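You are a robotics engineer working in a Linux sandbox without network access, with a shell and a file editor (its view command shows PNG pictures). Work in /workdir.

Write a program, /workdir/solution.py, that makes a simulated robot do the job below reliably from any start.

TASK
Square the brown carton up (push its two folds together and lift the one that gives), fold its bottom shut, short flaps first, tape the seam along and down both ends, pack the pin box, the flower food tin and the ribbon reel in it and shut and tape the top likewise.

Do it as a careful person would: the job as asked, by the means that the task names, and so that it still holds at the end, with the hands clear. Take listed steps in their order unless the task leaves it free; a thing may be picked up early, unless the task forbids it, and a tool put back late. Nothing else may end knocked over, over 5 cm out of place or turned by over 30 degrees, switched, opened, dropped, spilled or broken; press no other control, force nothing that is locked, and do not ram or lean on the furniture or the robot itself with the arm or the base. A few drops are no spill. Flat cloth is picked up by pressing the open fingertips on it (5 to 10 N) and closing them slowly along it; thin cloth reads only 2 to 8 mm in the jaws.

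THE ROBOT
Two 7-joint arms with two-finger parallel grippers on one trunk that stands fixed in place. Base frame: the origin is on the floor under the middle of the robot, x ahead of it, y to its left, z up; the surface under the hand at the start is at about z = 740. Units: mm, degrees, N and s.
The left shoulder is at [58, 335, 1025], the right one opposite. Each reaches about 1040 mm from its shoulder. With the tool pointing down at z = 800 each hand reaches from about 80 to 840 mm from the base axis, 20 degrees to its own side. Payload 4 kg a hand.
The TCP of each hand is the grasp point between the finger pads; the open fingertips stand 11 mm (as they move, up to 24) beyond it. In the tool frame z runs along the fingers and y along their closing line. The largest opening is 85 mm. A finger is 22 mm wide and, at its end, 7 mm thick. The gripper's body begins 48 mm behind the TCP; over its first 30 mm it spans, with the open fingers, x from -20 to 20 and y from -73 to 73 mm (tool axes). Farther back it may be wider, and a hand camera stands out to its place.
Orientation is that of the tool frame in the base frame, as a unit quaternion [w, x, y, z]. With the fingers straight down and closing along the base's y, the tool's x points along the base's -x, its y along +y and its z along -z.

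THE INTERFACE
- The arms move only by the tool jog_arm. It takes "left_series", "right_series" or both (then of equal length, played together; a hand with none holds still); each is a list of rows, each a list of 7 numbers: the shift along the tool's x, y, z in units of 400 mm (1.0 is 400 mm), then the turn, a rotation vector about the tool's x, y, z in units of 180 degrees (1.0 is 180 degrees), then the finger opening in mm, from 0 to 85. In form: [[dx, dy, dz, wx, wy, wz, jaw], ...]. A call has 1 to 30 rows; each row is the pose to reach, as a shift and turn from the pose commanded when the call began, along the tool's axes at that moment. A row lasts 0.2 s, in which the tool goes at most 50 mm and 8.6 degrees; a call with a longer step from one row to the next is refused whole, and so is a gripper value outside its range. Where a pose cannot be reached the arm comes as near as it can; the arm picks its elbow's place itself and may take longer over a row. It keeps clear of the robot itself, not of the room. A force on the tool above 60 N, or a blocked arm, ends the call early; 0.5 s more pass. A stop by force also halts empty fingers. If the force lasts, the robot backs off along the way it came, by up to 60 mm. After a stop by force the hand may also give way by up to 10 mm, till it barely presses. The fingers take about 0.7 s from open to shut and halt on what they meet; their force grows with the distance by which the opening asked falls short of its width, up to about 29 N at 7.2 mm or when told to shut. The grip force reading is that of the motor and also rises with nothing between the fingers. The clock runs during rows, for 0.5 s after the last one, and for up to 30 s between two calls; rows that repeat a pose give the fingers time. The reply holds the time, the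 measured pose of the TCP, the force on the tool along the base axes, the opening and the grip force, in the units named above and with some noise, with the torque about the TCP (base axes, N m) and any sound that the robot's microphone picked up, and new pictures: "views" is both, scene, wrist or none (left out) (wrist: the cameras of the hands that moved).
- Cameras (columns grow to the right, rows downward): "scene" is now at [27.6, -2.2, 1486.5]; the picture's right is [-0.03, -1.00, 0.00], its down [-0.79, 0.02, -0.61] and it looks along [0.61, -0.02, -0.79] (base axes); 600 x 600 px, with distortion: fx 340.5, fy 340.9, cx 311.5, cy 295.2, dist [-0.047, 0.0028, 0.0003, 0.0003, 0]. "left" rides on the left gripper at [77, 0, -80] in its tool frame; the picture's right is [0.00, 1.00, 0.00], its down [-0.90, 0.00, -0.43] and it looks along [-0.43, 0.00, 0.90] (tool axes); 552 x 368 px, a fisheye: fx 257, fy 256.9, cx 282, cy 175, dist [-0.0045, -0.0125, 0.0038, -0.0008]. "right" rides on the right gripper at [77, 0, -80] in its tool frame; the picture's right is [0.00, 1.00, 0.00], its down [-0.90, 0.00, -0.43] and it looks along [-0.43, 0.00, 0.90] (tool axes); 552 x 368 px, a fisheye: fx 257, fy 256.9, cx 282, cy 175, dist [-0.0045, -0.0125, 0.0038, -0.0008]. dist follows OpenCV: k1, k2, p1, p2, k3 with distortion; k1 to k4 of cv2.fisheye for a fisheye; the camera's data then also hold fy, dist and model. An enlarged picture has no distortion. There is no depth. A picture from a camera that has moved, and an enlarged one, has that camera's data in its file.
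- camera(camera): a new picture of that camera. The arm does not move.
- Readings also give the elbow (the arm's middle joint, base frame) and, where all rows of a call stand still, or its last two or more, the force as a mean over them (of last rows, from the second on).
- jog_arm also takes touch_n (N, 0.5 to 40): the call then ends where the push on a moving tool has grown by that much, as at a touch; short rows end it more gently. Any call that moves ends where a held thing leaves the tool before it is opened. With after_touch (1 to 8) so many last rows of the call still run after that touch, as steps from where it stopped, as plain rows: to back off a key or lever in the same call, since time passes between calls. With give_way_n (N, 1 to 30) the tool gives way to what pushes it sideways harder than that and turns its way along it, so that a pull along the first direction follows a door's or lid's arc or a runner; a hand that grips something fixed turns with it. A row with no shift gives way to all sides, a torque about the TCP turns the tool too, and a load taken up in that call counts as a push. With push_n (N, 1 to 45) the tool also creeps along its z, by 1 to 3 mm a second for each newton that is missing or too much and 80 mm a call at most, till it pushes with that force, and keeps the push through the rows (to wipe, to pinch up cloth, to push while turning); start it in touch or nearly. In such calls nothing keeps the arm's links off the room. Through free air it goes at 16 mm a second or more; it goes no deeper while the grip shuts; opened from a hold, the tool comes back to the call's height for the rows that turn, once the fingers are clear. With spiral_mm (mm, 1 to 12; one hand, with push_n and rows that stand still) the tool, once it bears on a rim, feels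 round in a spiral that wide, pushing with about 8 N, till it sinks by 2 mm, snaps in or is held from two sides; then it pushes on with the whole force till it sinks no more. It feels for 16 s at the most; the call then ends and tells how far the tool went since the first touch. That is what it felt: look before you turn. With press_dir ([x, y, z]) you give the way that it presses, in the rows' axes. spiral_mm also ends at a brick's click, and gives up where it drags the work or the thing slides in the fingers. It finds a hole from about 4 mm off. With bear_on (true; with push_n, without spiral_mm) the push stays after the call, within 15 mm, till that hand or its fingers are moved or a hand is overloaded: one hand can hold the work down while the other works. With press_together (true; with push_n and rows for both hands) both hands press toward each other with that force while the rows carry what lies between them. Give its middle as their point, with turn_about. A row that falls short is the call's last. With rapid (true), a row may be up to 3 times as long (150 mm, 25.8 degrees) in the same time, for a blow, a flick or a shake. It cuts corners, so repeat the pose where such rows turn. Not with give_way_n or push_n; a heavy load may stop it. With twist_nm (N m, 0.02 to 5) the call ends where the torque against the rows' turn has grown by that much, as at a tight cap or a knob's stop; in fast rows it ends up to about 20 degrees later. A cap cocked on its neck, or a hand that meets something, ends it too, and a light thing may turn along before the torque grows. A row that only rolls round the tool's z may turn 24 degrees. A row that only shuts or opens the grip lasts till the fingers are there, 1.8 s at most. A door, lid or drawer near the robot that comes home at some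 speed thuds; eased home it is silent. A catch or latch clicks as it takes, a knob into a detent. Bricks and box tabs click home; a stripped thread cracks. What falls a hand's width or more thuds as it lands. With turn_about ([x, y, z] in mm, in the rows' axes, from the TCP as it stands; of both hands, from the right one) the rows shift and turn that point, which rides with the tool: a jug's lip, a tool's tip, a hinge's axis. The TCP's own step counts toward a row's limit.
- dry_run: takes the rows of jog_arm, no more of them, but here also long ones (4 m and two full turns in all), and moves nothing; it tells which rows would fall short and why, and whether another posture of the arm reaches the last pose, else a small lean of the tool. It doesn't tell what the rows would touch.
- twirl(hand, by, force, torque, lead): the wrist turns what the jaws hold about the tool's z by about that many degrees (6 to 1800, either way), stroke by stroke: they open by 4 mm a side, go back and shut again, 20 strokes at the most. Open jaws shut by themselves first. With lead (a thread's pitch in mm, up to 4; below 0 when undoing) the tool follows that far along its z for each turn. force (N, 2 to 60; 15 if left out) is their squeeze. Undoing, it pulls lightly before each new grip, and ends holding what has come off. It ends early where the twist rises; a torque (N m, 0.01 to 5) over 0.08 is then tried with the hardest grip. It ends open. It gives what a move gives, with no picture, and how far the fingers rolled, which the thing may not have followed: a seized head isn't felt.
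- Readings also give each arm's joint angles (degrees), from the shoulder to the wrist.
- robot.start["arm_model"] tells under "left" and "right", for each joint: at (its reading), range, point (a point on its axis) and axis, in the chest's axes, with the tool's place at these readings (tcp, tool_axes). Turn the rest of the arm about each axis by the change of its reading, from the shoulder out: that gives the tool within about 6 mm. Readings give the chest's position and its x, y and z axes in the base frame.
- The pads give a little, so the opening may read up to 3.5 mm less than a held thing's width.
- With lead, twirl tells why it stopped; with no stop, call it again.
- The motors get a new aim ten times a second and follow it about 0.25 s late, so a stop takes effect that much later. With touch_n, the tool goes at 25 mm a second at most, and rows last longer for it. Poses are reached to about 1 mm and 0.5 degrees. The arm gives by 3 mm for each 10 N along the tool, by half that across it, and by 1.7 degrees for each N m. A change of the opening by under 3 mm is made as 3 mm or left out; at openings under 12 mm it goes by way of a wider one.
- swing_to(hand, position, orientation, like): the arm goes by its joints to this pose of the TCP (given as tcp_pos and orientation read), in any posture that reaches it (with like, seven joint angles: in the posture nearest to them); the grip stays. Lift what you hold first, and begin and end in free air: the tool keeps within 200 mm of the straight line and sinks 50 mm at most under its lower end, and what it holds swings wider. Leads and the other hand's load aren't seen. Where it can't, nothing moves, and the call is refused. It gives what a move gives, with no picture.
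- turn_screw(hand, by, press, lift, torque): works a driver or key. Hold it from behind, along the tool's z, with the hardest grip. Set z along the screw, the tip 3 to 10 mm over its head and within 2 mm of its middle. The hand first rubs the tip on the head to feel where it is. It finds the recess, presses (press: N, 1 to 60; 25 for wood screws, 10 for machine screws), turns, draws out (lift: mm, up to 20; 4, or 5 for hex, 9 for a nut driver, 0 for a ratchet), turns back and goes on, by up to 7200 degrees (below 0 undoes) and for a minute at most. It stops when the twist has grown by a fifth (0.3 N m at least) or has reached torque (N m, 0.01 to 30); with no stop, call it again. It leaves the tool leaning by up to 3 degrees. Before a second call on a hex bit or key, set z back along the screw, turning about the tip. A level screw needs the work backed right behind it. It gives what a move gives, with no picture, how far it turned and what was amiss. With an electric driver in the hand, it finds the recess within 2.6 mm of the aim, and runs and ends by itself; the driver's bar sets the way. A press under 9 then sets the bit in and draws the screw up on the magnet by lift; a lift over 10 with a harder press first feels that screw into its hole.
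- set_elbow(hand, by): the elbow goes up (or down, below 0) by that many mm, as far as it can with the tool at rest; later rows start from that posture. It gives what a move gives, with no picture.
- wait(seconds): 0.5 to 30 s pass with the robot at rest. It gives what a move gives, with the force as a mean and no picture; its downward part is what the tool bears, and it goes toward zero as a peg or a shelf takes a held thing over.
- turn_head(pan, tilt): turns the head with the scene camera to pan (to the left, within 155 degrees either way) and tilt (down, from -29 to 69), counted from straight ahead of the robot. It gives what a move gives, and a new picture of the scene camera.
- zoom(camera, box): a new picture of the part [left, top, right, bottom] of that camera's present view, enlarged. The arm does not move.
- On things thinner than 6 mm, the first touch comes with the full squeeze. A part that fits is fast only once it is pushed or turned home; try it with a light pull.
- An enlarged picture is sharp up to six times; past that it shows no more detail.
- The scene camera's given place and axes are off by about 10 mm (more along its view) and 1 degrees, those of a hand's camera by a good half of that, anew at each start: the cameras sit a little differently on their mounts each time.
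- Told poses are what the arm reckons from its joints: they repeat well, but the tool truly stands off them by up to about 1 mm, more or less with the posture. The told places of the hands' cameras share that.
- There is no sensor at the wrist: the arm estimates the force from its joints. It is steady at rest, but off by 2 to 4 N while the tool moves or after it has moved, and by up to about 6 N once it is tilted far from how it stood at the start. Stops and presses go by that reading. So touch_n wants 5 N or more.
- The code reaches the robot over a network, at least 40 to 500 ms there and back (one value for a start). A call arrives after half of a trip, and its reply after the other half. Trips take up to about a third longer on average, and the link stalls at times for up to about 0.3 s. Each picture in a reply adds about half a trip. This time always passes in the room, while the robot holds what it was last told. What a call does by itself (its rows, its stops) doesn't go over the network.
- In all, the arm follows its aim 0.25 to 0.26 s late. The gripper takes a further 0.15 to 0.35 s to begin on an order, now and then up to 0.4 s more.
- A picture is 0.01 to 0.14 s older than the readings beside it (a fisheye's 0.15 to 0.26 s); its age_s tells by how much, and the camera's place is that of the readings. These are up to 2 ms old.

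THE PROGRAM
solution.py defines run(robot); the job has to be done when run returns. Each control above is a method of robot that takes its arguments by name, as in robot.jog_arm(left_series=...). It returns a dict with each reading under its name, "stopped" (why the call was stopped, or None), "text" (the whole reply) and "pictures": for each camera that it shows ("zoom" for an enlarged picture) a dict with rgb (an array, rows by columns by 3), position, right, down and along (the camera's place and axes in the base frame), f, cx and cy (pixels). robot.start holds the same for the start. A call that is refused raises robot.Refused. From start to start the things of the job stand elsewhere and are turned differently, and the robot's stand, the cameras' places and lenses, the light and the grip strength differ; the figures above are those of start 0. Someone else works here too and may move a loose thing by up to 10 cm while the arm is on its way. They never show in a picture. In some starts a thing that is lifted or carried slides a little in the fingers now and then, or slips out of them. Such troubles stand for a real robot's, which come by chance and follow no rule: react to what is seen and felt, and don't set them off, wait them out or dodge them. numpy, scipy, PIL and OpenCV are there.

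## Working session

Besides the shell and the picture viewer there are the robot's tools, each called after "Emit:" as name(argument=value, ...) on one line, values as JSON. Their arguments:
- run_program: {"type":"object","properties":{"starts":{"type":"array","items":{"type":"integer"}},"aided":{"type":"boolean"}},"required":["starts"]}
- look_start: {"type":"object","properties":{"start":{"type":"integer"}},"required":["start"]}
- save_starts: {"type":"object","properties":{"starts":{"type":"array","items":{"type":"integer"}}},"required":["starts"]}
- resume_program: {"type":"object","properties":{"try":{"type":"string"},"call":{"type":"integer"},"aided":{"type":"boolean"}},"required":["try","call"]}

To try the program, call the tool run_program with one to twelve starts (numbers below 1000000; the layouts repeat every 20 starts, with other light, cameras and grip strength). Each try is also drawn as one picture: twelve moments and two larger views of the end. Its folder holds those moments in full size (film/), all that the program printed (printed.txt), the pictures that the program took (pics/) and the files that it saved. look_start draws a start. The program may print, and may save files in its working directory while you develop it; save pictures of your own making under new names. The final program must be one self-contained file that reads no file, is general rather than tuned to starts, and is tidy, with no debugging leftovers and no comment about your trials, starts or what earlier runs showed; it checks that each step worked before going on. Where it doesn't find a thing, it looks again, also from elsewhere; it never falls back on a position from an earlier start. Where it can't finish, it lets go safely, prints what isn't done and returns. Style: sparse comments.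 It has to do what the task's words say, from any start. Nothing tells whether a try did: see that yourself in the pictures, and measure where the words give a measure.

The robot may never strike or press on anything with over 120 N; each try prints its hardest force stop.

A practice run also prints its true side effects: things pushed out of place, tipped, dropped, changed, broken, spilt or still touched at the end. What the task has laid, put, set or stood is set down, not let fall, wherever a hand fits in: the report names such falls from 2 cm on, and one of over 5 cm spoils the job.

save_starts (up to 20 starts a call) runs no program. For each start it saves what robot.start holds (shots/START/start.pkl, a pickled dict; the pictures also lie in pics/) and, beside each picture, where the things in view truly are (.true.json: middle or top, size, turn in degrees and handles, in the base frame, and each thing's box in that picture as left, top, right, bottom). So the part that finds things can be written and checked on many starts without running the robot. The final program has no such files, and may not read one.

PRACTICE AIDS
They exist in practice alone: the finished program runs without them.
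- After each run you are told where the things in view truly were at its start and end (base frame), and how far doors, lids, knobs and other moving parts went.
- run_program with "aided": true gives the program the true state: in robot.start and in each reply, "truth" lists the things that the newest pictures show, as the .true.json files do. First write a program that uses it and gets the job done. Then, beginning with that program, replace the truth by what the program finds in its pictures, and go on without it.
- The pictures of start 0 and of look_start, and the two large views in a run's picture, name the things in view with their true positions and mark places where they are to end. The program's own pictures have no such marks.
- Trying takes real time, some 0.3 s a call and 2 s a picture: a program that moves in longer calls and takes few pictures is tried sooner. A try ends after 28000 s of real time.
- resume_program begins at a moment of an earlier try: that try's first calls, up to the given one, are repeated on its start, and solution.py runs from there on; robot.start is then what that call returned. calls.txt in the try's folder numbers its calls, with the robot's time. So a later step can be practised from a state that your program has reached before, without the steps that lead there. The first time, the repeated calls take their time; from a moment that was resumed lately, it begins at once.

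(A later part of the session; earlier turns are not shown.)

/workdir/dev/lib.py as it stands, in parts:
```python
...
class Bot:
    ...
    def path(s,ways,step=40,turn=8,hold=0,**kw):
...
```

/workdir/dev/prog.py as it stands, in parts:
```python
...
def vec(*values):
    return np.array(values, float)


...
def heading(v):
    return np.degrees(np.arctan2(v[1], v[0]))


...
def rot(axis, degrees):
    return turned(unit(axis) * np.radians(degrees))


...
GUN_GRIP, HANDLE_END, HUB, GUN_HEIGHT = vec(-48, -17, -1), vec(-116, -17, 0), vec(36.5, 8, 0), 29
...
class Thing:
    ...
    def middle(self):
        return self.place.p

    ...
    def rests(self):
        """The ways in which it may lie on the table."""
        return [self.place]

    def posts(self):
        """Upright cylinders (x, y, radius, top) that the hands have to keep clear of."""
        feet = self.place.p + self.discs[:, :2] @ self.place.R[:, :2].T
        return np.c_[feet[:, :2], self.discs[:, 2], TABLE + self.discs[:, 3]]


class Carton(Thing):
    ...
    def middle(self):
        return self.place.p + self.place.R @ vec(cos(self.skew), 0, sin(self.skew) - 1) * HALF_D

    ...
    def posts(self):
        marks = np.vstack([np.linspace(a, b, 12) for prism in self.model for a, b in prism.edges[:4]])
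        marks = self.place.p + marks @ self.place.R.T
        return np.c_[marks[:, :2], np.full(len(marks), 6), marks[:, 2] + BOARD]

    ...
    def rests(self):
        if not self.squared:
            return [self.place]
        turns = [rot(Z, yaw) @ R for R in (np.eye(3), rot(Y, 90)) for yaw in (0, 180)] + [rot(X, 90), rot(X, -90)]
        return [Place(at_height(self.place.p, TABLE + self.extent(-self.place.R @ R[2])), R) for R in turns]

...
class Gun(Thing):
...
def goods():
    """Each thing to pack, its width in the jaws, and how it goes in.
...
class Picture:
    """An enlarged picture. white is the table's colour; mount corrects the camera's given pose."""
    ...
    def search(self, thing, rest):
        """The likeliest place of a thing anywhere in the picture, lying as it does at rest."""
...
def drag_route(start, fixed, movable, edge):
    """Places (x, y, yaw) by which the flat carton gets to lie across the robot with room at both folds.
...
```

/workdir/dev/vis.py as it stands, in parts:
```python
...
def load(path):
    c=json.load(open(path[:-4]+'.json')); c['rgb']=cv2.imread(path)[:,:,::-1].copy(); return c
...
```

Emit:
run_program(starts=[60,62,63,66,67,68,70,72,73,76,78,79], aided=true)

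```text
start 60: the program did not end by itself; ended at 57 s after 15 calls; force stops 0; side effects: none; picture: runs/066_start60/film.png
truly, at the start (base frame, mm): brown carton middle [439.0, -25.0, 742.0], turned -52.0 degrees; pin box middle [419.0, 228.0, 754.0], turned 4.0 degrees; brown carton inside top [404.0, -52.0, 813.0], turned -52.0 degrees; flower food tin middle [679.0, 79.0, 760.0], turned 15.0 degrees; ribbon reel middle [563.0, 179.0, 755.0], turned -91.0 degrees; brown carton back wall middle [525.0, -135.0, 751.0], turned to 178.0 degrees (shut 90.0, open 0.0); brown carton back bottom flap middle [457.0, -188.0, 751.0], turned to 0.0 degrees (shut 90.0, open 0.0); brown carton back top flap middle [593.0, -81.0, 751.0], turned to 0.0 degrees (shut 90.0, open 0.0); brown carton front bottom flap middle [371.0, -78.0, 742.0], turned to 0.0 degrees (shut 90.0, open 0.0); brown carton left wall middle [420.0, -1.0, 748.0], turned to 2.0 degrees (shut 90.0, open 0.0); brown carton left bottom flap middle [355.0, -52.0, 748.0], turned to 0.0 degrees (shut 90.0, open 0.0); brown carton front top flap middle [507.0, 29.0, 742.0], turned to 0.0 degrees (shut 90.0, open 0.0); brown carton left top flap middle [485.0, 50.0, 748.0], turned to 0.0 degrees (shut 90.0, open 0.0); red tape gun middle [548.0, -420.0, 769.0], turned 3.0 degrees; carton leaflet middle [883.0, -95.0, 873.0], turned -89.0 degrees
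truly, at the end (base frame, mm): brown carton middle [439.0, -25.0, 742.0], turned -52.0 degrees; pin box middle [419.0, 228.0, 754.0], turned 4.0 degrees; brown carton inside top [404.0, -52.0, 813.0], turned -52.0 degrees; flower food tin middle [679.0, 79.0, 760.0], turned 15.0 degrees; ribbon reel middle [563.0, 179.0, 755.0], turned -91.0 degrees; red tape gun middle [548.0, -420.0, 769.0], turned 3.0 degrees; orange napkin middle [424.0, -663.0, 760.0], its own corners [[451.0, -688.0, 745.0], [498.0, -729.0, 751.0], [360.0, -686.0, 753.0], [357.0, -595.0, 744.0]], 16% lying open; square dish middle [432.0, -660.0, 755.0], turned -90.0 degrees; brown carton right bottom flap middle [479.0, -209.0, 744.0], turned to -0.0 degrees (shut 90.0, open 0.0); brown carton back bottom flap middle [457.0, -188.0, 751.0], turned to 0.0 degrees (shut 90.0, open 0.0); red rose middle [624.0, -615.0, 754.0], turned -63.0 degrees; brown carton left top flap middle [485.0, 50.0, 748.0], turned to 0.0 degrees (shut 90.0, open 0.0); taped posy middle [519.0, 676.0, 795.0], turned 90.0 degrees; short dinner candle middle [587.0, 675.0, 810.0], turned 90.0 degrees
truly, parts that move: brown carton back wall turns from 90 (shut) to 0 (open) degrees: 178 at the start, 178 to 178 on the way, 178 at the end; brown carton back bottom flap turns from 90 (shut) to 0 (open) degrees: 0 at the start, 0 to 0 on the way, 0 at the end; brown carton back top flap turns from 90 (shut) to 0 (open) degrees: 0 at the start, 0 to 0 on the way, 0 at the end; brown carton front bottom flap turns from 90 (shut) to 0 (open) degrees: 0 at the start, 0 to 0 on the way, 0 at the end; brown carton left wall turns from 90 (shut) to 0 (open) degrees: 2 at the start, 2 to 2 on the way, 2 at the end; brown carton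 left bottom flap turns from 90 (shut) to 0 (open) degrees: 0 at the start, 0 to 0 on the way, 0 at the end; brown carton front top flap turns from 90 (shut) to 0 (open) degrees: 0 at the start, 0 to 0 on the way, 0 at the end; brown carton left top flap turns from 90 (shut) to 0 (open) degrees: 0 at the start, 0 to 0 on the way, 0 at the end

start 62: the simulator could not run this start; take another

start 63: the simulator could not run this start; take another

start 66: the program ran to its end; ended at 1030 s after 368 calls; force stops 0; side effects: none; picture: runs/066_start66/film.png
truly, at the start (base frame, mm): brown carton middle [445.0, 37.0, 742.0], turned -86.0 degrees; pin box middle [654.0, 214.0, 754.0], turned 95.0 degrees; brown carton inside top [401.0, 34.0, 813.0], turned -86.0 degrees; flower food tin middle [455.0, 216.0, 760.0], turned -168.0 degrees; ribbon reel middle [576.0, 235.0, 755.0], turned -167.0 degrees; brown carton back bottom flap middle [367.0, -108.0, 751.0], turned to 0.0 degrees (shut 90.0, open 0.0); brown carton back wall middle [454.0, -102.0, 751.0], turned to 178.0 degrees (shut 90.0, open 0.0); brown carton front bottom flap middle [359.0, 32.0, 742.0], turned to 0.0 degrees (shut 90.0, open 0.0); brown carton left bottom flap middle [361.0, 62.0, 748.0], turned to 0.0 degrees (shut 90.0, open 0.0); brown carton left wall middle [443.0, 67.0, 748.0], turned to 2.0 degrees (shut 90.0, open 0.0); brown carton left top flap middle [525.0, 72.0, 748.0], turned to 0.0 degrees (shut 90.0, open 0.0); brown carton back top flap middle [540.0, -97.0, 751.0], turned to 0.0 degrees (shut 90.0, open 0.0); brown carton front top flap middle [531.0, 42.0, 742.0], turned to 0.0 degrees (shut 90.0, open 0.0)
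truly, at the end (base frame, mm): brown carton middle [526.0, -206.0, 792.0], turned -171.0 degrees; pin box middle [453.0, -145.0, 761.0], turned -171.0 degrees; brown carton inside top [514.0, -135.0, 748.0], turned -171.0 degrees; flower food tin middle [523.0, -134.0, 765.0], turned -160.0 degrees; ribbon reel middle [583.0, -124.0, 762.0], turned -152.0 degrees; red tape gun middle [546.0, -402.0, 769.0], turned 1.0 degrees; orange napkin middle [424.0, -613.0, 760.0], its own corners [[450.0, -639.0, 745.0], [498.0, -679.0, 751.0], [360.0, -637.0, 753.0], [356.0, -545.0, 744.0]], 16% lying open; square dish middle [432.0, -610.0, 755.0], turned -90.0 degrees; brown carton front top flap middle [520.0, -171.0, 843.0], turned to 90.2 degrees (shut 90.0, open 0.0); brown carton right top flap middle [445.0, -144.0, 839.0], turned to 90.0 degrees (shut 90.0, open 0.0); red rose middle [624.0, -566.0, 754.0], turned -63.0 degrees; brown carton right wall middle [410.0, -152.0, 792.0], turned to 87.2 degrees (shut 90.0, open 0.0); brown carton left top flap middle [577.0, -127.0, 839.0], turned to 90.2 degrees (shut 90.0, open 0.0); brown carton back top flap middle [502.0, -100.0, 843.0], turned to 90.4 degrees (shut 90.0, open 0.0); red rose middle [624.0, -646.0, 754.0], turned -63.0 degrees; brown carton front bottom flap middle [520.0, -171.0, 742.0], turned to 90.0 degrees (shut 90.0, open 0.0)
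truly, parts that move: brown carton back bottom flap turns from 90 (shut) to 0 (open) degrees: 0 at the start, 0 to 90.4 on the way, 90 at the end; brown carton back wall turns from 90 (shut) to 0 (open) degrees: 178 at the start, 45 to 178 on the way, 92.8 at the end; brown carton front bottom flap turns from 90 (shut) to 0 (open) degrees: 0 at the start, 0 to 90.3 on the way, 90 at the end; brown carton left bottom flap turns from 90 (shut) to 0 (open) degrees: 0 at the start, 0 to 148 on the way, 89.7 at the end; brown carton left wall turns from 90 (shut) to 0 (open) degrees: 2 at the start, 2 to 135 on the way, 87.2 at the end; brown carton left top flap turns from 90 (shut) to 0 (open) degrees: 0 at the start, 0 to 149.4 on the way, 90.2 at the end; brown carton back top flap turns from 90 (shut) to 0 (open) degrees: 0 at the start, -0.6 to 90.4 on the way, 90.4 at the end; brown carton front top flap turns from 90 (shut) to 0 (open) degrees: 0 at the start, -0.2 to 90.3 on the way, 90.2 at the end
Trying to pack the ribbon reel: the ribbon reel is not in the fingers
== end t=1030.0 real=2697

start 67: the program ran to its end; ended at 1088 s after 347 calls; force stops 0; side effects: none; picture: runs/066_start67/film.png
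truly, at the start (base frame, mm): brown carton middle [461.0, -122.0, 742.0], turned -99.0 degrees; pin box middle [606.0, 139.0, 754.0], turned 51.0 degrees; brown carton inside top [417.0, -115.0, 813.0], turned -99.0 degrees; flower food tin middle [494.0, 133.0, 760.0], turned 37.0 degrees; ribbon reel middle [386.0, 126.0, 755.0], turned 124.0 degrees; brown carton back wall middle [438.0, -260.0, 751.0], turned to 178.0 degrees (shut 90.0, open 0.0); brown carton back top flap middle [524.0, -274.0, 751.0], turned to 0.0 degrees (shut 90.0, open 0.0); brown carton back bottom flap middle [353.0, -246.0, 751.0], turned to 0.0 degrees (shut 90.0, open 0.0); brown carton front top flap middle [546.0, -136.0, 742.0], turned to 0.0 degrees (shut 90.0, open 0.0); brown carton left wall middle [466.0, -93.0, 748.0], turned to 2.0 degrees (shut 90.0, open 0.0); brown carton left top flap middle [547.0, -106.0, 748.0], turned to 0.0 degrees (shut 90.0, open 0.0); red tape gun middle [554.0, -464.0, 769.0], turned 14.0 degrees; brown carton front bottom flap middle [376.0, -108.0, 742.0], turned to 0.0 degrees (shut 90.0, open 0.0); brown carton left bottom flap middle [385.0, -79.0, 748.0], turned to 0.0 degrees (shut 90.0, open 0.0); carton leaflet middle [787.0, -129.0, 873.0], turned -89.0 degrees; taped posy middle [519.0, 626.0, 795.0], turned 90.0 degrees
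truly, at the end (base frame, mm): brown carton middle [499.0, -206.0, 792.0], turned -170.0 degrees; pin box middle [427.0, -146.0, 761.0], turned 10.0 degrees; brown carton inside top [487.0, -135.0, 748.0], turned -170.0 degrees; flower food tin middle [493.0, -134.0, 765.0], turned 47.0 degrees; ribbon reel middle [555.0, -124.0, 762.0], turned 134.0 degrees; red tape gun middle [544.0, -472.0, 769.0], turned 15.0 degrees; brown carton front top flap middle [493.0, -170.0, 843.0], turned to 90.2 degrees (shut 90.0, open 0.0); brown carton right top flap middle [418.0, -145.0, 839.0], turned to 90.3 degrees (shut 90.0, open 0.0); orange napkin middle [424.0, -713.0, 760.0], its own corners [[451.0, -738.0, 745.0], [498.0, -779.0, 751.0], [360.0, -736.0, 753.0], [357.0, -645.0, 744.0]], 16% lying open; taped posy middle [519.0, 626.0, 795.0], turned 90.0 degrees; square dish middle [432.0, -710.0, 755.0], turned -90.0 degrees; brown carton right wall middle [383.0, -153.0, 792.0], turned to 87.2 degrees (shut 90.0, open 0.0); short dinner candle middle [587.0, 625.0, 810.0], turned 90.0 degrees; brown carton left top flap middle [549.0, -126.0, 839.0], turned to 90.2 degrees (shut 90.0, open 0.0); brown carton back top flap middle [475.0, -100.0, 843.0], turned to 90.4 degrees (shut 90.0, open 0.0); brown carton front bottom flap middle [493.0, -170.0, 742.0], turned to 90.0 degrees (shut 90.0, open 0.0)
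truly, parts that move: brown carton back wall turns from 90 (shut) to 0 (open) degrees: 178 at the start, 45 to 178 on the way, 92.8 at the end; brown carton back top flap turns from 90 (shut) to 0 (open) degrees: 0 at the start, -0.7 to 90.4 on the way, 90.4 at the end; brown carton back bottom flap turns from 90 (shut) to 0 (open) degrees: 0 at the start, 0 to 90.4 on the way, 90 at the end; brown carton front top flap turns from 90 (shut) to 0 (open) degrees: 0 at the start, -0.2 to 90.3 on the way, 90.2 at the end; brown carton left wall turns from 90 (shut) to 0 (open) degrees: 2 at the start, 2 to 135 on the way, 87.2 at the end; brown carton left top flap turns from 90 (shut) to 0 (open) degrees: 0 at the start, 0 to 147.7 on the way, 90.2 at the end; brown carton front bottom flap turns from 90 (shut) to 0 (open) degrees: 0 at the start, 0 to 90.3 on the way, 90 at the end; brown carton left bottom flap turns from 90 (shut) to 0 (open) degrees: 0 at the start, 0 to 153.2 on the way, 89.7 at the end
== end t=1087.7 real=2863

start 68: the simulator could not run this start; take another

start 70: the simulator could not run this start; take another

start 72: the program ran to its end; ended at 1323 s after 440 calls; force stops 0; side effects: none; picture: runs/066_start72/film.png
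truly, at the start (base frame, mm): brown carton middle [496.0, -136.0, 742.0], turned -103.0 degrees; pin box middle [633.0, 124.0, 754.0], turned 15.0 degrees; brown carton inside top [452.0, -126.0, 813.0], turned -103.0 degrees; flower food tin middle [606.0, 38.0, 760.0], turned 119.0 degrees; ribbon reel middle [482.0, 111.0, 755.0], turned -47.0 degrees; brown carton back wall middle [465.0, -272.0, 751.0], turned to 178.0 degrees (shut 90.0, open 0.0); brown carton back top flap middle [549.0, -291.0, 751.0], turned to 0.0 degrees (shut 90.0, open 0.0); brown carton back bottom flap middle [381.0, -253.0, 751.0], turned to 0.0 degrees (shut 90.0, open 0.0); brown carton left wall middle [502.0, -106.0, 748.0], turned to 2.0 degrees (shut 90.0, open 0.0); brown carton front top flap middle [580.0, -155.0, 742.0], turned to 0.0 degrees (shut 90.0, open 0.0); brown carton front bottom flap middle [412.0, -116.0, 742.0], turned to 0.0 degrees (shut 90.0, open 0.0); brown carton left top flap middle [583.0, -124.0, 748.0], turned to 0.0 degrees (shut 90.0, open 0.0); brown carton left bottom flap middle [422.0, -88.0, 748.0], turned to 0.0 degrees (shut 90.0, open 0.0); red tape gun middle [574.0, -470.0, 769.0], turned 4.0 degrees
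truly, at the end (base frame, mm): brown carton middle [530.0, -206.0, 792.0], turned -169.0 degrees; pin box middle [456.0, -147.0, 761.0], turned 11.0 degrees; brown carton inside top [516.0, -135.0, 748.0], turned -169.0 degrees; flower food tin middle [522.0, -134.0, 765.0], turned 129.0 degrees; ribbon reel middle [581.0, -124.0, 762.0], turned -36.0 degrees; red tape gun middle [565.0, -469.0, 769.0], turned 4.0 degrees; brown carton front top flap middle [523.0, -171.0, 843.0], turned to 90.3 degrees (shut 90.0, open 0.0); brown carton right top flap middle [448.0, -147.0, 838.0], turned to 91.7 degrees (shut 90.0, open 0.0); orange napkin middle [424.0, -713.0, 760.0], its own corners [[451.0, -738.0, 745.0], [498.0, -779.0, 751.0], [360.0, -736.0, 753.0], [357.0, -645.0, 744.0]], 16% lying open; taped posy middle [519.0, 626.0, 795.0], turned 90.0 degrees; square dish middle [432.0, -710.0, 755.0], turned -90.0 degrees; brown carton right wall middle [413.0, -155.0, 792.0], turned to 87.3 degrees (shut 90.0, open 0.0); short dinner candle middle [587.0, 625.0, 810.0], turned 90.0 degrees; brown carton back top flap middle [503.0, -101.0, 843.0], turned to 90.4 degrees (shut 90.0, open 0.0); brown carton left top flap middle [578.0, -125.0, 839.0], turned to 90.4 degrees (shut 90.0, open 0.0); brown carton front bottom flap middle [523.0, -171.0, 742.0], turned to 90.0 degrees (shut 90.0, open 0.0)
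truly, parts that move: brown carton back wall turns from 90 (shut) to 0 (open) degrees: 178 at the start, 45 to 178 on the way, 92.7 at the end; brown carton back top flap turns from 90 (shut) to 0 (open) degrees: 0 at the start, -0.9 to 90.4 on the way, 90.4 at the end; brown carton back bottom flap turns from 90 (shut) to 0 (open) degrees: 0 at the start, 0 to 90.4 on the way, 90 at the end; brown carton left wall turns from 90 (shut) to 0 (open) degrees: 2 at the start, 2 to 135 on the way, 87.3 at the end; brown carton front top flap turns from 90 (shut) to 0 (open) degrees: 0 at the start, -0.1 to 90.4 on the way, 90.3 at the end; brown carton front bottom flap turns from 90 (shut) to 0 (open) degrees: 0 at the start, -0.1 to 90.3 on the way, 90 at the end; brown carton left top flap turns from 90 (shut) to 0 (open) degrees: 0 at the start, 0 to 149.6 on the way, 90.4 at the end; brown carton left bottom flap turns from 90 (shut) to 0 (open) degrees: 0 at the start, 0 to 152.7 on the way, 89.7 at the end
Trying to tape the bottom: it slipped out of the fingers
Trying to tape the top: it slipped out of the fingers
== end t=1322.4 real=3174

start 73: the program ran to its end; ended at 1256 s after 416 calls; force stops 0; side effects: none; picture: runs/066_start73/film.png
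truly, at the start (base frame, mm): brown carton middle [467.0, -98.0, 742.0], turned 6.0 degrees; pin box middle [368.0, 156.0, 754.0], turned -93.0 degrees; brown carton inside top [472.0, -142.0, 813.0], turned 6.0 degrees; flower food tin middle [541.0, 117.0, 760.0], turned 106.0 degrees; ribbon reel middle [456.0, 149.0, 755.0], turned -159.0 degrees; brown carton left bottom flap middle [446.0, -183.0, 748.0], turned to 0.0 degrees (shut 90.0, open 0.0); brown carton front bottom flap middle [477.0, -183.0, 742.0], turned to 0.0 degrees (shut 90.0, open 0.0); brown carton back top flap middle [597.0, 4.0, 751.0], turned to 0.0 degrees (shut 90.0, open 0.0); red tape gun middle [536.0, -392.0, 769.0], turned -5.0 degrees; brown carton back bottom flap middle [616.0, -168.0, 751.0], turned to 0.0 degrees (shut 90.0, open 0.0); brown carton front top flap middle [458.0, -12.0, 742.0], turned to 0.0 degrees (shut 90.0, open 0.0); brown carton left wall middle [437.0, -101.0, 748.0], turned to 2.0 degrees (shut 90.0, open 0.0); brown carton left top flap middle [428.0, -19.0, 748.0], turned to 0.0 degrees (shut 90.0, open 0.0); brown carton back wall middle [606.0, -82.0, 751.0], turned to 178.0 degrees (shut 90.0, open 0.0); carton leaflet middle [811.0, -71.0, 873.0], turned -83.0 degrees
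truly, at the end (base frame, mm): brown carton middle [505.0, -205.0, 792.0], turned -170.0 degrees; pin box middle [432.0, -141.0, 761.0], turned -171.0 degrees; brown carton inside top [493.0, -134.0, 748.0], turned -170.0 degrees; flower food tin middle [498.0, -131.0, 765.0], turned 114.0 degrees; ribbon reel middle [558.0, -121.0, 762.0], turned -150.0 degrees; red tape gun middle [540.0, -403.0, 769.0], turned -6.0 degrees; orange napkin middle [424.0, -663.0, 760.0], its own corners [[451.0, -688.0, 745.0], [498.0, -729.0, 751.0], [360.0, -686.0, 753.0], [357.0, -595.0, 744.0]], 16% lying open; brown carton front top flap middle [499.0, -170.0, 843.0], turned to 90.2 degrees (shut 90.0, open 0.0); square dish middle [432.0, -660.0, 755.0], turned -90.0 degrees; brown carton right top flap middle [424.0, -144.0, 839.0], turned to 90.2 degrees (shut 90.0, open 0.0); brown carton right wall middle [389.0, -152.0, 792.0], turned to 87.3 degrees (shut 90.0, open 0.0); red rose middle [624.0, -615.0, 754.0], turned -63.0 degrees; brown carton left top flap middle [555.0, -125.0, 839.0], turned to 90.3 degrees (shut 90.0, open 0.0); brown carton back top flap middle [481.0, -100.0, 843.0], turned to 90.4 degrees (shut 90.0, open 0.0); taped posy middle [519.0, 676.0, 795.0], turned 90.0 degrees; brown carton front bottom flap middle [499.0, -170.0, 742.0], turned to 90.0 degrees (shut 90.0, open 0.0)
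truly, parts that move: brown carton left bottom flap turns from 90 (shut) to 0 (open) degrees: 0 at the start, 0 to 148.4 on the way, 89.7 at the end; brown carton front bottom flap turns from 90 (shut) to 0 (open) degrees: 0 at the start, -0.2 to 90.4 on the way, 90 at the end; brown carton back top flap turns from 90 (shut) to 0 (open) degrees: 0 at the start, -1.2 to 90.4 on the way, 90.4 at the end; brown carton back bottom flap turns from 90 (shut) to 0 (open) degrees: 0 at the start, 0 to 90.4 on the way, 90 at the end; brown carton front top flap turns from 90 (shut) to 0 (open) degrees: 0 at the start, -0.2 to 90.4 on the way, 90.2 at the end; brown carton left wall turns from 90 (shut) to 0 (open) degrees: 2 at the start, 2 to 135 on the way, 87.3 at the end; brown carton left top flap turns from 90 (shut) to 0 (open) degrees: 0 at the start, 0 to 149.5 on the way, 90.3 at the end; brown carton back wall turns from 90 (shut) to 0 (open) degrees: 178 at the start, 45 to 178 on the way, 92.7 at the end
Trying to pack the pin box: the pin box is not in the fingers
Trying to tape the top: it slipped out of the fingers
== end t=1255.4 real=2948

start 76: the program ran to its end; ended at 1340 s after 437 calls; force stops 0; side effects: none; picture: runs/066_start76/film.png
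truly, at the start (base frame, mm): brown carton middle [511.0, -84.0, 742.0], turned -83.0 degrees; pin box middle [443.0, 113.0, 754.0], turned -156.0 degrees; brown carton inside top [467.0, -89.0, 813.0], turned -83.0 degrees; flower food tin middle [543.0, 85.0, 760.0], turned -176.0 degrees; ribbon reel middle [602.0, 239.0, 755.0], turned -6.0 degrees; brown carton back wall middle [528.0, -223.0, 751.0], turned to 178.0 degrees (shut 90.0, open 0.0); brown carton back top flap middle [614.0, -212.0, 751.0], turned to 0.0 degrees (shut 90.0, open 0.0); red tape gun middle [514.0, -395.0, 769.0], turned 16.0 degrees; brown carton back bottom flap middle [442.0, -233.0, 751.0], turned to 0.0 degrees (shut 90.0, open 0.0); brown carton front top flap middle [597.0, -73.0, 742.0], turned to 0.0 degrees (shut 90.0, open 0.0); brown carton left wall middle [508.0, -54.0, 748.0], turned to 2.0 degrees (shut 90.0, open 0.0); brown carton front bottom flap middle [425.0, -94.0, 742.0], turned to 0.0 degrees (shut 90.0, open 0.0); brown carton left top flap middle [589.0, -44.0, 748.0], turned to 0.0 degrees (shut 90.0, open 0.0); brown carton left bottom flap middle [426.0, -64.0, 748.0], turned to 0.0 degrees (shut 90.0, open 0.0); carton leaflet middle [780.0, -33.0, 873.0], turned -92.0 degrees; red rose middle [624.0, -616.0, 754.0], turned -63.0 degrees
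truly, at the end (base frame, mm): brown carton middle [485.0, -206.0, 792.0], turned -170.0 degrees; pin box middle [412.0, -146.0, 761.0], turned -170.0 degrees; brown carton inside top [473.0, -136.0, 748.0], turned -170.0 degrees; flower food tin middle [480.0, -134.0, 765.0], turned -163.0 degrees; ribbon reel middle [541.0, -123.0, 762.0], turned 3.0 degrees; red tape gun middle [509.0, -414.0, 769.0], turned 20.0 degrees; orange napkin middle [424.0, -663.0, 760.0], its own corners [[450.0, -689.0, 745.0], [498.0, -729.0, 751.0], [360.0, -687.0, 753.0], [356.0, -595.0, 744.0]], 16% lying open; brown carton front top flap middle [479.0, -171.0, 843.0], turned to 90.3 degrees (shut 90.0, open 0.0); square dish middle [432.0, -660.0, 755.0], turned -90.0 degrees; brown carton right top flap middle [404.0, -146.0, 838.0], turned to 92.3 degrees (shut 90.0, open 0.0); brown carton right wall middle [369.0, -153.0, 792.0], turned to 87.3 degrees (shut 90.0, open 0.0); brown carton left top flap middle [535.0, -126.0, 839.0], turned to 90.6 degrees (shut 90.0, open 0.0); red rose middle [624.0, -616.0, 754.0], turned -63.0 degrees; brown carton back top flap middle [460.0, -101.0, 843.0], turned to 90.4 degrees (shut 90.0, open 0.0); taped posy middle [519.0, 675.0, 795.0], turned 90.0 degrees; brown carton front bottom flap middle [479.0, -171.0, 742.0], turned to 90.0 degrees (shut 90.0, open 0.0)
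truly, parts that move: brown carton back wall turns from 90 (shut) to 0 (open) degrees: 178 at the start, 45 to 178 on the way, 92.7 at the end; brown carton back top flap turns from 90 (shut) to 0 (open) degrees: 0 at the start, -0.7 to 90.4 on the way, 90.4 at the end; brown carton back bottom flap turns from 90 (shut) to 0 (open) degrees: 0 at the start, 0 to 90.4 on the way, 90 at the end; brown carton front top flap turns from 90 (shut) to 0 (open) degrees: 0 at the start, -0.1 to 90.4 on the way, 90.3 at the end; brown carton left wall turns from 90 (shut) to 0 (open) degrees: 2 at the start, 2 to 135 on the way, 87.3 at the end; brown carton front bottom flap turns from 90 (shut) to 0 (open) degrees: 0 at the start, 0 to 90.4 on the way, 90 at the end; brown carton left top flap turns from 90 (shut) to 0 (open) degrees: 0 at the start, 0 to 149.5 on the way, 90.6 at the end; brown carton left bottom flap turns from 90 (shut) to 0 (open) degrees: 0 at the start, 0 to 152.6 on the way, 89.7 at the end
Trying to tape the bottom: it slipped out of the fingers
== end t=1339.5 real=3187

start 78: the simulator could not run this start; take another

start 79: the program ran to its end; ended at 1067 s after 405 calls; force stops 0; side effects: none; picture: runs/066_start79/film.png
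truly, at the start (base frame, mm): pin box middle [477.0, 153.0, 754.0], turned 134.0 degrees; brown carton inside top [622.0, -116.0, 813.0], turned 177.0 degrees; flower food tin middle [746.0, 60.0, 760.0], turned 12.0 degrees; ribbon reel middle [711.0, 145.0, 755.0], turned 110.0 degrees; brown carton back top flap middle [475.0, -239.0, 751.0], turned to 0.0 degrees (shut 90.0, open 0.0); brown carton back wall middle [480.0, -153.0, 751.0], turned to 178.0 degrees (shut 90.0, open 0.0); brown carton right wall middle [450.0, -151.0, 744.0], turned to 2.0 degrees (shut 90.0, open 0.0); brown carton front top flap middle [615.0, -246.0, 742.0], turned to 0.0 degrees (shut 90.0, open 0.0); brown carton left top flap middle [645.0, -244.0, 748.0], turned to 0.0 degrees (shut 90.0, open 0.0); brown carton back bottom flap middle [485.0, -67.0, 751.0], turned to 0.0 degrees (shut 90.0, open 0.0); brown carton left wall middle [650.0, -162.0, 748.0], turned to 2.0 degrees (shut 90.0, open 0.0); brown carton front bottom flap middle [624.0, -74.0, 742.0], turned to 0.0 degrees (shut 90.0, open 0.0); brown carton left bottom flap middle [654.0, -80.0, 748.0], turned to 0.0 degrees (shut 90.0, open 0.0); red tape gun middle [576.0, -496.0, 769.0], turned 10.0 degrees
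truly, at the end (base frame, mm): brown carton middle [527.0, -206.0, 792.0], turned -170.0 degrees; pin box middle [454.0, -145.0, 761.0], turned -170.0 degrees; brown carton inside top [515.0, -136.0, 748.0], turned -170.0 degrees; flower food tin middle [524.0, -134.0, 765.0], turned 20.0 degrees; ribbon reel middle [582.0, -125.0, 762.0], turned 119.0 degrees; red tape gun middle [571.0, -501.0, 769.0], turned 10.0 degrees; brown carton front top flap middle [521.0, -171.0, 843.0], turned to 90.2 degrees (shut 90.0, open 0.0); taped posy middle [569.0, 576.0, 795.0], turned 90.0 degrees; brown carton right top flap middle [447.0, -146.0, 839.0], turned to 90.4 degrees (shut 90.0, open 0.0); short dinner candle middle [637.0, 575.0, 810.0], turned 90.0 degrees; brown carton right wall middle [412.0, -153.0, 792.0], turned to 87.8 degrees (shut 90.0, open 0.0); brown carton back top flap middle [503.0, -101.0, 843.0], turned to 90.4 degrees (shut 90.0, open 0.0); brown carton left top flap middle [578.0, -126.0, 839.0], turned to 90.4 degrees (shut 90.0, open 0.0); orange napkin middle [474.0, -763.0, 760.0], its own corners [[501.0, -788.0, 745.0], [548.0, -829.0, 751.0], [410.0, -786.0, 753.0], [407.0, -695.0, 744.0]], 16% lying open; square dish middle [482.0, -760.0, 755.0], turned -90.0 degrees; candle holder block middle [637.0, 575.0, 755.0], turned -90.0 degrees
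truly, parts that move: brown carton back top flap turns from 90 (shut) to 0 (open) degrees: 0 at the start, -0.8 to 90.4 on the way, 90.4 at the end; brown carton back wall turns from 90 (shut) to 0 (open) degrees: 178 at the start, 45 to 178 on the way, 92.2 at the end; brown carton right wall turns from 90 (shut) to 0 (open) degrees: 2 at the start, 2 to 90.8 on the way, 87.8 at the end; brown carton front top flap turns from 90 (shut) to 0 (open) degrees: 0 at the start, -0.2 to 90.4 on the way, 90.2 at the end; brown carton left top flap turns from 90 (shut) to 0 (open) degrees: 0 at the start, 0 to 149.4 on the way, 90.4 at the end; brown carton back bottom flap turns from 90 (shut) to 0 (open) degrees: 0 at the start, 0 to 90.5 on the way, 90 at the end; brown carton left wall turns from 90 (shut) to 0 (open) degrees: 2 at the start, 2 to 135 on the way, 87.8 at the end; brown carton front bottom flap turns from 90 (shut) to 0 (open) degrees: 0 at the start, -0.2 to 90.4 on the way, 90 at the end
Trying to tape the bottom: it slipped out of the fingers
Trying to tape the bottom: it slipped out of the fingers
== end t=1066.8 real=2800
```

```bash
cd /workdir; free -g; nproc; df -h /workdir | tail -1; du -sh runs; ls runs | grep 066; cat runs/066_start60/printed.txt; cat runs/066_start60/log.txt | cut -c1-200; tail -4 runs/066_start60/calls.txt; ls runs/066_start62 runs/066_start78 2>/dev/null | head -20; cat /sys/fs/cgroup/memory.max /sys/fs/cgroup/memory.events 2>/dev/null
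```

```text
               total        used        free      shared  buff/cache   available
Mem:               3           0           3           0           0           3
Swap:              0           0           0
2
/dev/vda        252G  4.9G   77G   6% /
3.4G	runs
066_start60
066_start62
066_start63
066_start66
066_start67
066_start68
066_start70
066_start72
066_start73
066_start76
066_start78
066_start79
== 0 calibrate the camera  t=1.4 real=0
   swing left [-29.5, 11.3, -34.0, 93.5, 6.6, 77.4, -5.5] 
   swing right [-45.3, 14.3, -33.0, 89.9, 7.7, 78.1, 11.6] 
   resync right [ 0.3 -1.2 -1.6] [2.  0.4] ['attempt', 'calibrate', 'fly']
  mount [-9.7 -0.4  4.3 -0.2  0.5 -0.7]
== 1 find the things  t=31.4 real=49
  [39] z05 1.51 carton [438.7 -24.8 813.5] yaw -51.7 skew 2 folds ?/?/0/? ?/?/?/0 
  [39] z06 1.24 tape gun [ 548.7 -420.7  769. ] yaw 3.1 ERR [ 0.7 -0.7  0. ] 0.1 
12 39.9 s zoom
13 45.4 s zoom
14 54.8 s zoom
15 56.5 s zoom
runs/066_start62:
log.txt
moves.txt
pics
printed.txt
solution.py
step_00_1.2.pkl
step_01_29.7.pkl
z01.pkl
z02.pkl
z03.pkl
z04.pkl

runs/066_start78:
log.txt
moves.txt
pics
printed.txt
solution.py
step_00_1.2.pkl
```

```bash
cd /workdir; for s in 66 67 72 73 76 79; do echo "--- $s"; grep -E '!!|!\[' runs/066_start$s/log.txt | grep -v "as was asked" | cut -c1-210; grep "^==" runs/066_start$s/log.txt | sed -E 's/.*t=([0-9]+).*/\1/' | tr '\n' ' '; echo; done
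```

```text
--- 66
   !! [619.1] ('the ribbon reel is not in the fingers',) @ attempt:1634 > pack:1557 > pick:1521
1 29 38 214 243 277 329 497 554 602 698 748 804 855 1024 1030 
--- 67
1 29 37 257 289 326 381 566 627 681 735 787 847 902 1082 1087 
--- 72
   !! [540.6] ('it slipped out of the fingers',) @ attempt:1634 > tape:1498 > set_down:1340 > move:620 > play:594
   !! [1108.2] ('it slipped out of the fingers',) @ attempt:1634 > tape:1486 > take_gun:1331 > move:620 > play:594
1 30 38 245 276 314 372 742 801 855 907 966 1027 1082 1319 1322 
--- 73
   !! [711.5] ('the pin box is not in the fingers',) @ attempt:1634 > pack:1557 > pick:1521
   !! [1047.0] ('it slipped out of the fingers',) @ attempt:1634 > tape:1486 > take_gun:1331 > move:620 > play:594
1 32 40 314 346 384 442 627 693 802 856 911 970 1026 1249 1255 
--- 76
   !! [500.8] ('it slipped out of the fingers',) @ attempt:1634 > tape:1488 > right_gun:1370 > move:620 > play:594
   ![801] ['fly:634'] left hand out of reach, approached as far as the arm can: row 10 (row 10: joint 4 at its end (1 is at the shoulder); short by 5.0 mm and 2.0 degrees)
1 31 41 330 362 400 455 792 855 911 969 1023 1085 1143 1333 1339 
--- 79
   !! [373.0] ('it slipped out of the fingers',) @ attempt:1634 > tape:1486 > take_gun:1331 > move:620 > play:594
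   !! [409.6] ('it slipped out of the fingers',) @ attempt:1634 > tape:1486 > take_gun:1331 > move:620 > play:594
1 31 39 241 270 304 353 590 643 690 739 785 838 887 1063 1066 
```

```bash
cd /workdir; dmesg 2>/dev/null | grep -i -E "oom|killed" | tail -5; for s in 72 73 76 79; do echo "--- $s"; grep -B3 -E "(take_gun|right_gun|set_down).*left the tool" runs/066_start$s/moves.txt | sed -E 's/ q\[[^]]*\]//; s/: the held.*//' | cut -c1-170; done; grep -A3 "slipped" runs/066_start7[2369]/log.txt | grep "tape gun" | cut -c1-140
```

```text
--- 72
[533.1] attempt:1634>tape:1497 | r5 [223 -360 1157] F[-0.8 -3.4 -2.7] M[-69 37 -28] w22.0
[537.1] set_down:1338>fly:634 | r14 [520 -490 1010] F[-0.2 0.3 -3.4] M[-25 25 6] w22.0
[538.7] tape:1498>set_down:1339 | r3 [520 -490 890] F[-0.4 0.5 -2.9] M[-31 3 0] w22.0
[540.6] tape:1498>set_down:1340 | r10 [520 -490 840] F[0.4 -0.6 1.4] M[9 5 15] w0.0 !! stopped in row 5 (right hand)
--
[1100.5] take_gun:1329>grip_gun:1288 | r13 [523 -490 768] F[-1.2 0.7 0.6] M[-3 -22 3] w50.4
[1102.7] grip_gun:1290>grip:656 | r1 [522 -490 768] F[-2.3 0.6 1.4] M[-4 -56 5] w22.0
[1104.7] tape:1486>take_gun:1330 | r5 [521 -490 883] F[-1.4 -0.5 -4.3] M[7 -3 15] w22.0
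[1108.2] tape:1486>take_gun:1331 | r11 [500 -340 883] F[-0.1 0.9 1.1] M[-16 -8 9] w0.0 !! stopped in row 11 (right hand)
--- 73
[1041.4] take_gun:1329>grip_gun:1288 | r13 [489 -411 767] F[-0.2 -0.6 -0.2] M[29 -12 -14] w49.8
[1043.8] grip_gun:1290>grip:656 | r1 [489 -412 768] F[-0.7 -0.5 2.6] M[18 -9 -12] w22.0
[1045.9] tape:1486>take_gun:1330 | r5 [489 -411 884] F[-0.1 -1. 0. ] M[21 -8 -24] w20.9
[1047.0] tape:1486>take_gun:1331 | r6 [489 -409 882] F[-0.2 -1.7 0.4] M[37 -9 -17] w0.0 !! stopped in row 1 (right hand)
--- 76
[492.2] tape:1488>right_gun:1367 | r7 [500 -341 1054] F[-2.3 -0.9 -5.5] M[37 -7 -35] w21.8
[495.4] right_gun:1368>fly:634 | l9 [520 -159 1042] F[-1. -1.5 1.9] M[44 -21 5] w0.0 | (r F[-2.9 -1. -6.5])
[497.4] tape:1488>right_gun:1369 | l4 [520 -289 971] F[0.1 -0.7 -0.1] M[-3 3 1] w0.0 | (r F[-2.7 -1.2 -6.2])
[500.8] tape:1488>right_gun:1370 | r18 [500 -342 1055] F[-3.6 0.6 -1.8] M[52 13 -66] w0.0 !! heard: thud // stopped in row 12 (right hand)
--- 79
[367.1] take_gun:1329>grip_gun:1288 | r13 [533 -520 767] F[-0.2 -0.2 -0.2] M[12 3 -5] w50.4
[369.4] grip_gun:1290>grip:656 | r1 [532 -520 768] F[0. -0.8 3.7] M[24 5 0] w22.0
[371.1] tape:1486>take_gun:1330 | r5 [531 -521 882] F[-0.9 1.4 -4.3] M[-28 20 -8] w22.0
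[373.0] tape:1486>take_gun:1331 | r13 [517 -440 882] F[0.8 -0.6 -0.1] M[14 4 7] w0.0 !! stopped in row 6 (right hand)
--
[403.8] take_gun:1329>grip_gun:1288 | r13 [490 -465 768] F[0.4 0.6 1. ] M[-8 -1 -2] w50.4
[405.3] grip_gun:1290>grip:656 | r1 [490 -465 768] F[0.4 0.7 -0.4] M[-10 17 -3] w22.0
[407.0] tape:1486>take_gun:1330 | r5 [490 -465 884] F[0.9 0.4 -4.5] M[-13 50 1] w22.0
[409.6] tape:1486>take_gun:1331 | r9 [500 -340 883] F[-0.2 0.8 0. ] M[-6 1 2] w0.0 !! stopped in row 9 (right hand)
runs/066_start72/log.txt-  [552] z29 1.12 tape gun [ 542.9 -490.3  769. ] yaw -25.3 ERR [0.9 0.7 0. ] 0.7 
runs/066_start72/log.txt-  [1122] z62 1.11 tape gun [ 526.8 -338.8  769. ] yaw -4.0 ERR [0.8 1.2 0. ] -0.0 
runs/066_start72/log.txt-  [1138] z63 0.96 tape gun [ 526.8 -338.8  769. ] yaw -3.9 ERR [0.8 1.2 0. ] 0.1 
runs/066_start73/log.txt-  [1057] z67 1.57 tape gun [ 516.5 -410.   769. ] yaw -14.2 ERR [-0.5  2.   0. ] -0.2 
runs/066_start73/log.txt-  [1076] z68 1.34 tape gun [ 516.5 -410.   769. ] yaw -14.0 ERR [-0.5  2.   0. ] -0.0 
runs/066_start76/log.txt-  [558] z37 0.77 tape gun [ 470.  -422.2  767. ] yaw 146.4 ERR [-0.   0.8  0. ] -0.6 tilt 176 
runs/066_start79/log.txt-  [382] z30 1.25 tape gun [ 539.6 -450.9  769. ] yaw -3.5 ERR [0.6 0.1 0. ] 0.5 
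runs/066_start79/log.txt-  [419] z37 1.26 tape gun [ 517.9 -347.9  769. ] yaw -15.1 ERR [0.9 0.1 0. ] -0.1 
```

```bash
cd /workdir; python3 - <<'EOF'
import sys; sys.path.insert(0,'dev')
import pickle,glob,numpy as np
for f in sorted(glob.glob('runs/06[26]_start*/')):
    out=[]
    for z in sorted(glob.glob(f+'z*.pkl')):
        try: d=pickle.load(open(z,'rb'))
        except Exception: continue
        r=d['r']
        if 20<r['right_gripper_width']<25: out.append((round(d['t']),r['right_gripper_width'],r['right_gripper_force']))
    print(f,out[:4])
EOF
```

```text
runs/062_start24/ [(258, 22.0, 29.3), (262, 22.0, 29.8), (686, 22.0, 29.8), (692, 22.0, 29.8)]
runs/062_start41/ [(269, 22.0, 31.7), (275, 22.0, 31.7)]
runs/062_start45/ [(254, 22.0, 43.9), (260, 22.0, 43.9), (729, 22.0, 43.8), (735, 22.0, 43.6)]
runs/062_start46/ []
runs/062_start49/ [(292, 22.0, 27.8), (298, 22.0, 27.1), (733, 22.0, 28.0), (739, 22.0, 27.4)]
runs/062_start51/ [(305, 22.1, 36.1), (311, 22.1, 35.8), (785, 22.1, 36.2), (790, 22.1, 35.4)]
runs/066_start60/ []
runs/066_start62/ []
runs/066_start63/ []
runs/066_start66/ [(371, 22.1, 37.7), (378, 22.1, 37.6), (898, 22.1, 37.9), (905, 22.1, 37.9)]
runs/066_start67/ [(429, 22.0, 39.2), (436, 22.0, 39.6), (948, 22.0, 39.6), (955, 22.0, 39.9)]
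runs/066_start68/ []
runs/066_start70/ []
runs/066_start72/ [(417, 22.0, 29.3), (424, 22.0, 30.3), (609, 22.0, 29.6), (616, 22.0, 29.6)]
runs/066_start73/ [(490, 21.7, 28.8), (496, 21.7, 28.6), (1112, 22.0, 29.4), (1119, 22.0, 29.1)]
runs/066_start76/ [(651, 21.8, 20.0), (659, 21.8, 20.1), (1196, 21.8, 19.7), (1203, 21.8, 19.8)]
runs/066_start78/ []
runs/066_start79/ [(467, 22.0, 31.2), (473, 22.0, 31.4), (931, 22.0, 31.2), (937, 22.0, 31.2)]
```

```bash
cd /workdir; for f in runs/06[26]_start*/log.txt; do grep -H "gun in hand" $f | sed -E 's#runs/(.*)/log.txt: +\[([0-9]+)\] z[0-9]+ ([0-9.]+) gun in hand.*true#\1 \2 \3#'; done; python3 - <<'EOF'
import sys; sys.path.insert(0,'/workdir/dev')
from prog import *
for a in (-10,-13,-16): print(a,(-(rot(Y,-a)@np.diag([1.,-1,-1]))@GUN_GRIP).round(1))
EOF
```

```text
062_start24 262 0.91 [ 42.8 -16.1  -8.2] tau -13.4
062_start24 692 0.89 [ 42.5 -17.1  -9.4] tau -13.4
062_start41 275 0.93 [ 42.5 -16.8  -9.4] tau -13.2
062_start45 260 0.93 [ 42.8 -17.3  -7.8] tau -10.1
062_start45 735 0.99 [ 42.  -17.9  -7.5] tau -10.1
062_start49 298 0.90 [ 43.2 -17.3  -9.6] tau -14.4
062_start49 739 0.89 [ 43.1 -16.6  -9.1] tau -15.0
062_start51 311 0.89 [ 41.6 -16.8  -7.1] tau -12.2
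062_start51 790 0.93 [ 41.5 -17.7  -6.5] tau -12.7
066_start66 378 0.92 [ 40.1 -17.4  -7.6] tau -10.7
066_start66 905 0.91 [ 42.4 -16.6  -8.2] tau -12.3
066_start67 436 0.91 [ 42.4 -16.5  -8.3] tau -12.9
066_start67 955 0.92 [ 43.9 -17.4  -8.5] tau -12.6
066_start72 424 0.87 [ 43.1 -17.8  -8.9] tau -13.0
066_start72 616 0.87 [ 42.9 -17.4 -10.8] tau -14.5
066_start72 1181 0.90 [ 47.9 -18.2 -10. ] tau -11.3
066_start73 496 0.91 [ 47.1 -18.5 -12.2] tau -8.3
066_start73 1119 1.02 [ 45.7 -18.8 -12. ] tau -10.5
066_start76 659 0.91 [ 42.4 -17.   -9.6] tau -13.2
066_start76 1203 0.88 [ 45.7 -17.4  -9.9] tau -10.4
066_start79 473 0.90 [ 42.7 -16.6  -8.7] tau -13.8
066_start79 937 0.92 [ 42.2 -16.4  -9.5] tau -13.8
-10 [ 47.1 -17.   -9.3]
-13 [ 46.5 -17.  -11.8]
-16 [ 45.9 -17.  -14.2]
```

```bash
cd /workdir; cat > /tmp/mem.py <<'EOF'
import sys,resource,pickle,time; sys.path.insert(0,'/workdir/dev')
from prog import *
def rss(t): print(t,resource.getrusage(0).ru_maxrss//1024,'MB',round(time.process_time(),1),round(time.time()-t0,1))
t0=time.time(); rss('import')
d=pickle.load(open('/workdir/runs/066_start73/z04.pkl','rb')); s=d['shot']; s['rgb']=cv2.imdecode(s['rgb'],1); print(s['rgb'].shape)
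st=pickle.load(open('/workdir/runs/066_start73/step_02_40.2.pkl','rb')) if 0 else pickle.load(open(__import__('glob').glob('/workdir/runs/066_start73/step_02*')[0],'rb'))
p=Picture(s,st['eyes']['white'],st['eyes']['mount']); rss('pic')
for th in [Carton(),Gun(),*goods()]:
    for r in th.rests(): p.search(th,r)
    rss(th.name)
c=st['carton']
drag_route(vec(*c.middle()[:2],heading(c.place.R[:,0])),np.vstack([st['leaflet'].posts()[:21],st['gun'].posts()]),[t.posts() for t in st['goods']],st['edge']); rss('route')
EOF
python3 /tmp/mem.py; ps aux --sort=-rss | head -5 | cut -c1-150
```

```text
import 90 MB 0.7 0.0
(600, 600, 3)
pic 104 MB 0.7 0.1
carton 410 MB 5.9 7.7
tape gun 597 MB 17.0 19.3
pin box 682 MB 17.5 19.8
ribbon reel 682 MB 17.6 19.8
flower food tin 693 MB 17.6 19.9
route 881 MB 18.5 20.8
USER       PID %CPU %MEM    VSZ   RSS TTY      STAT START   TIME COMMAND
root         1  0.3  0.3  66488 14344 ?        S<Ll Dec27   3:06 /process_api --firecracker-init --addr 0.0.0.0:2024 --max-ws-buffer-size 32768 --bloc
agent    30211  0.0  0.1   7112  4228 ?        R    04:13   0:00 ps aux --sort=-rss
agent      446  0.0  0.0   6352  3832 ?        Ss   Dec27   0:01 bash /dev/fd/3
```

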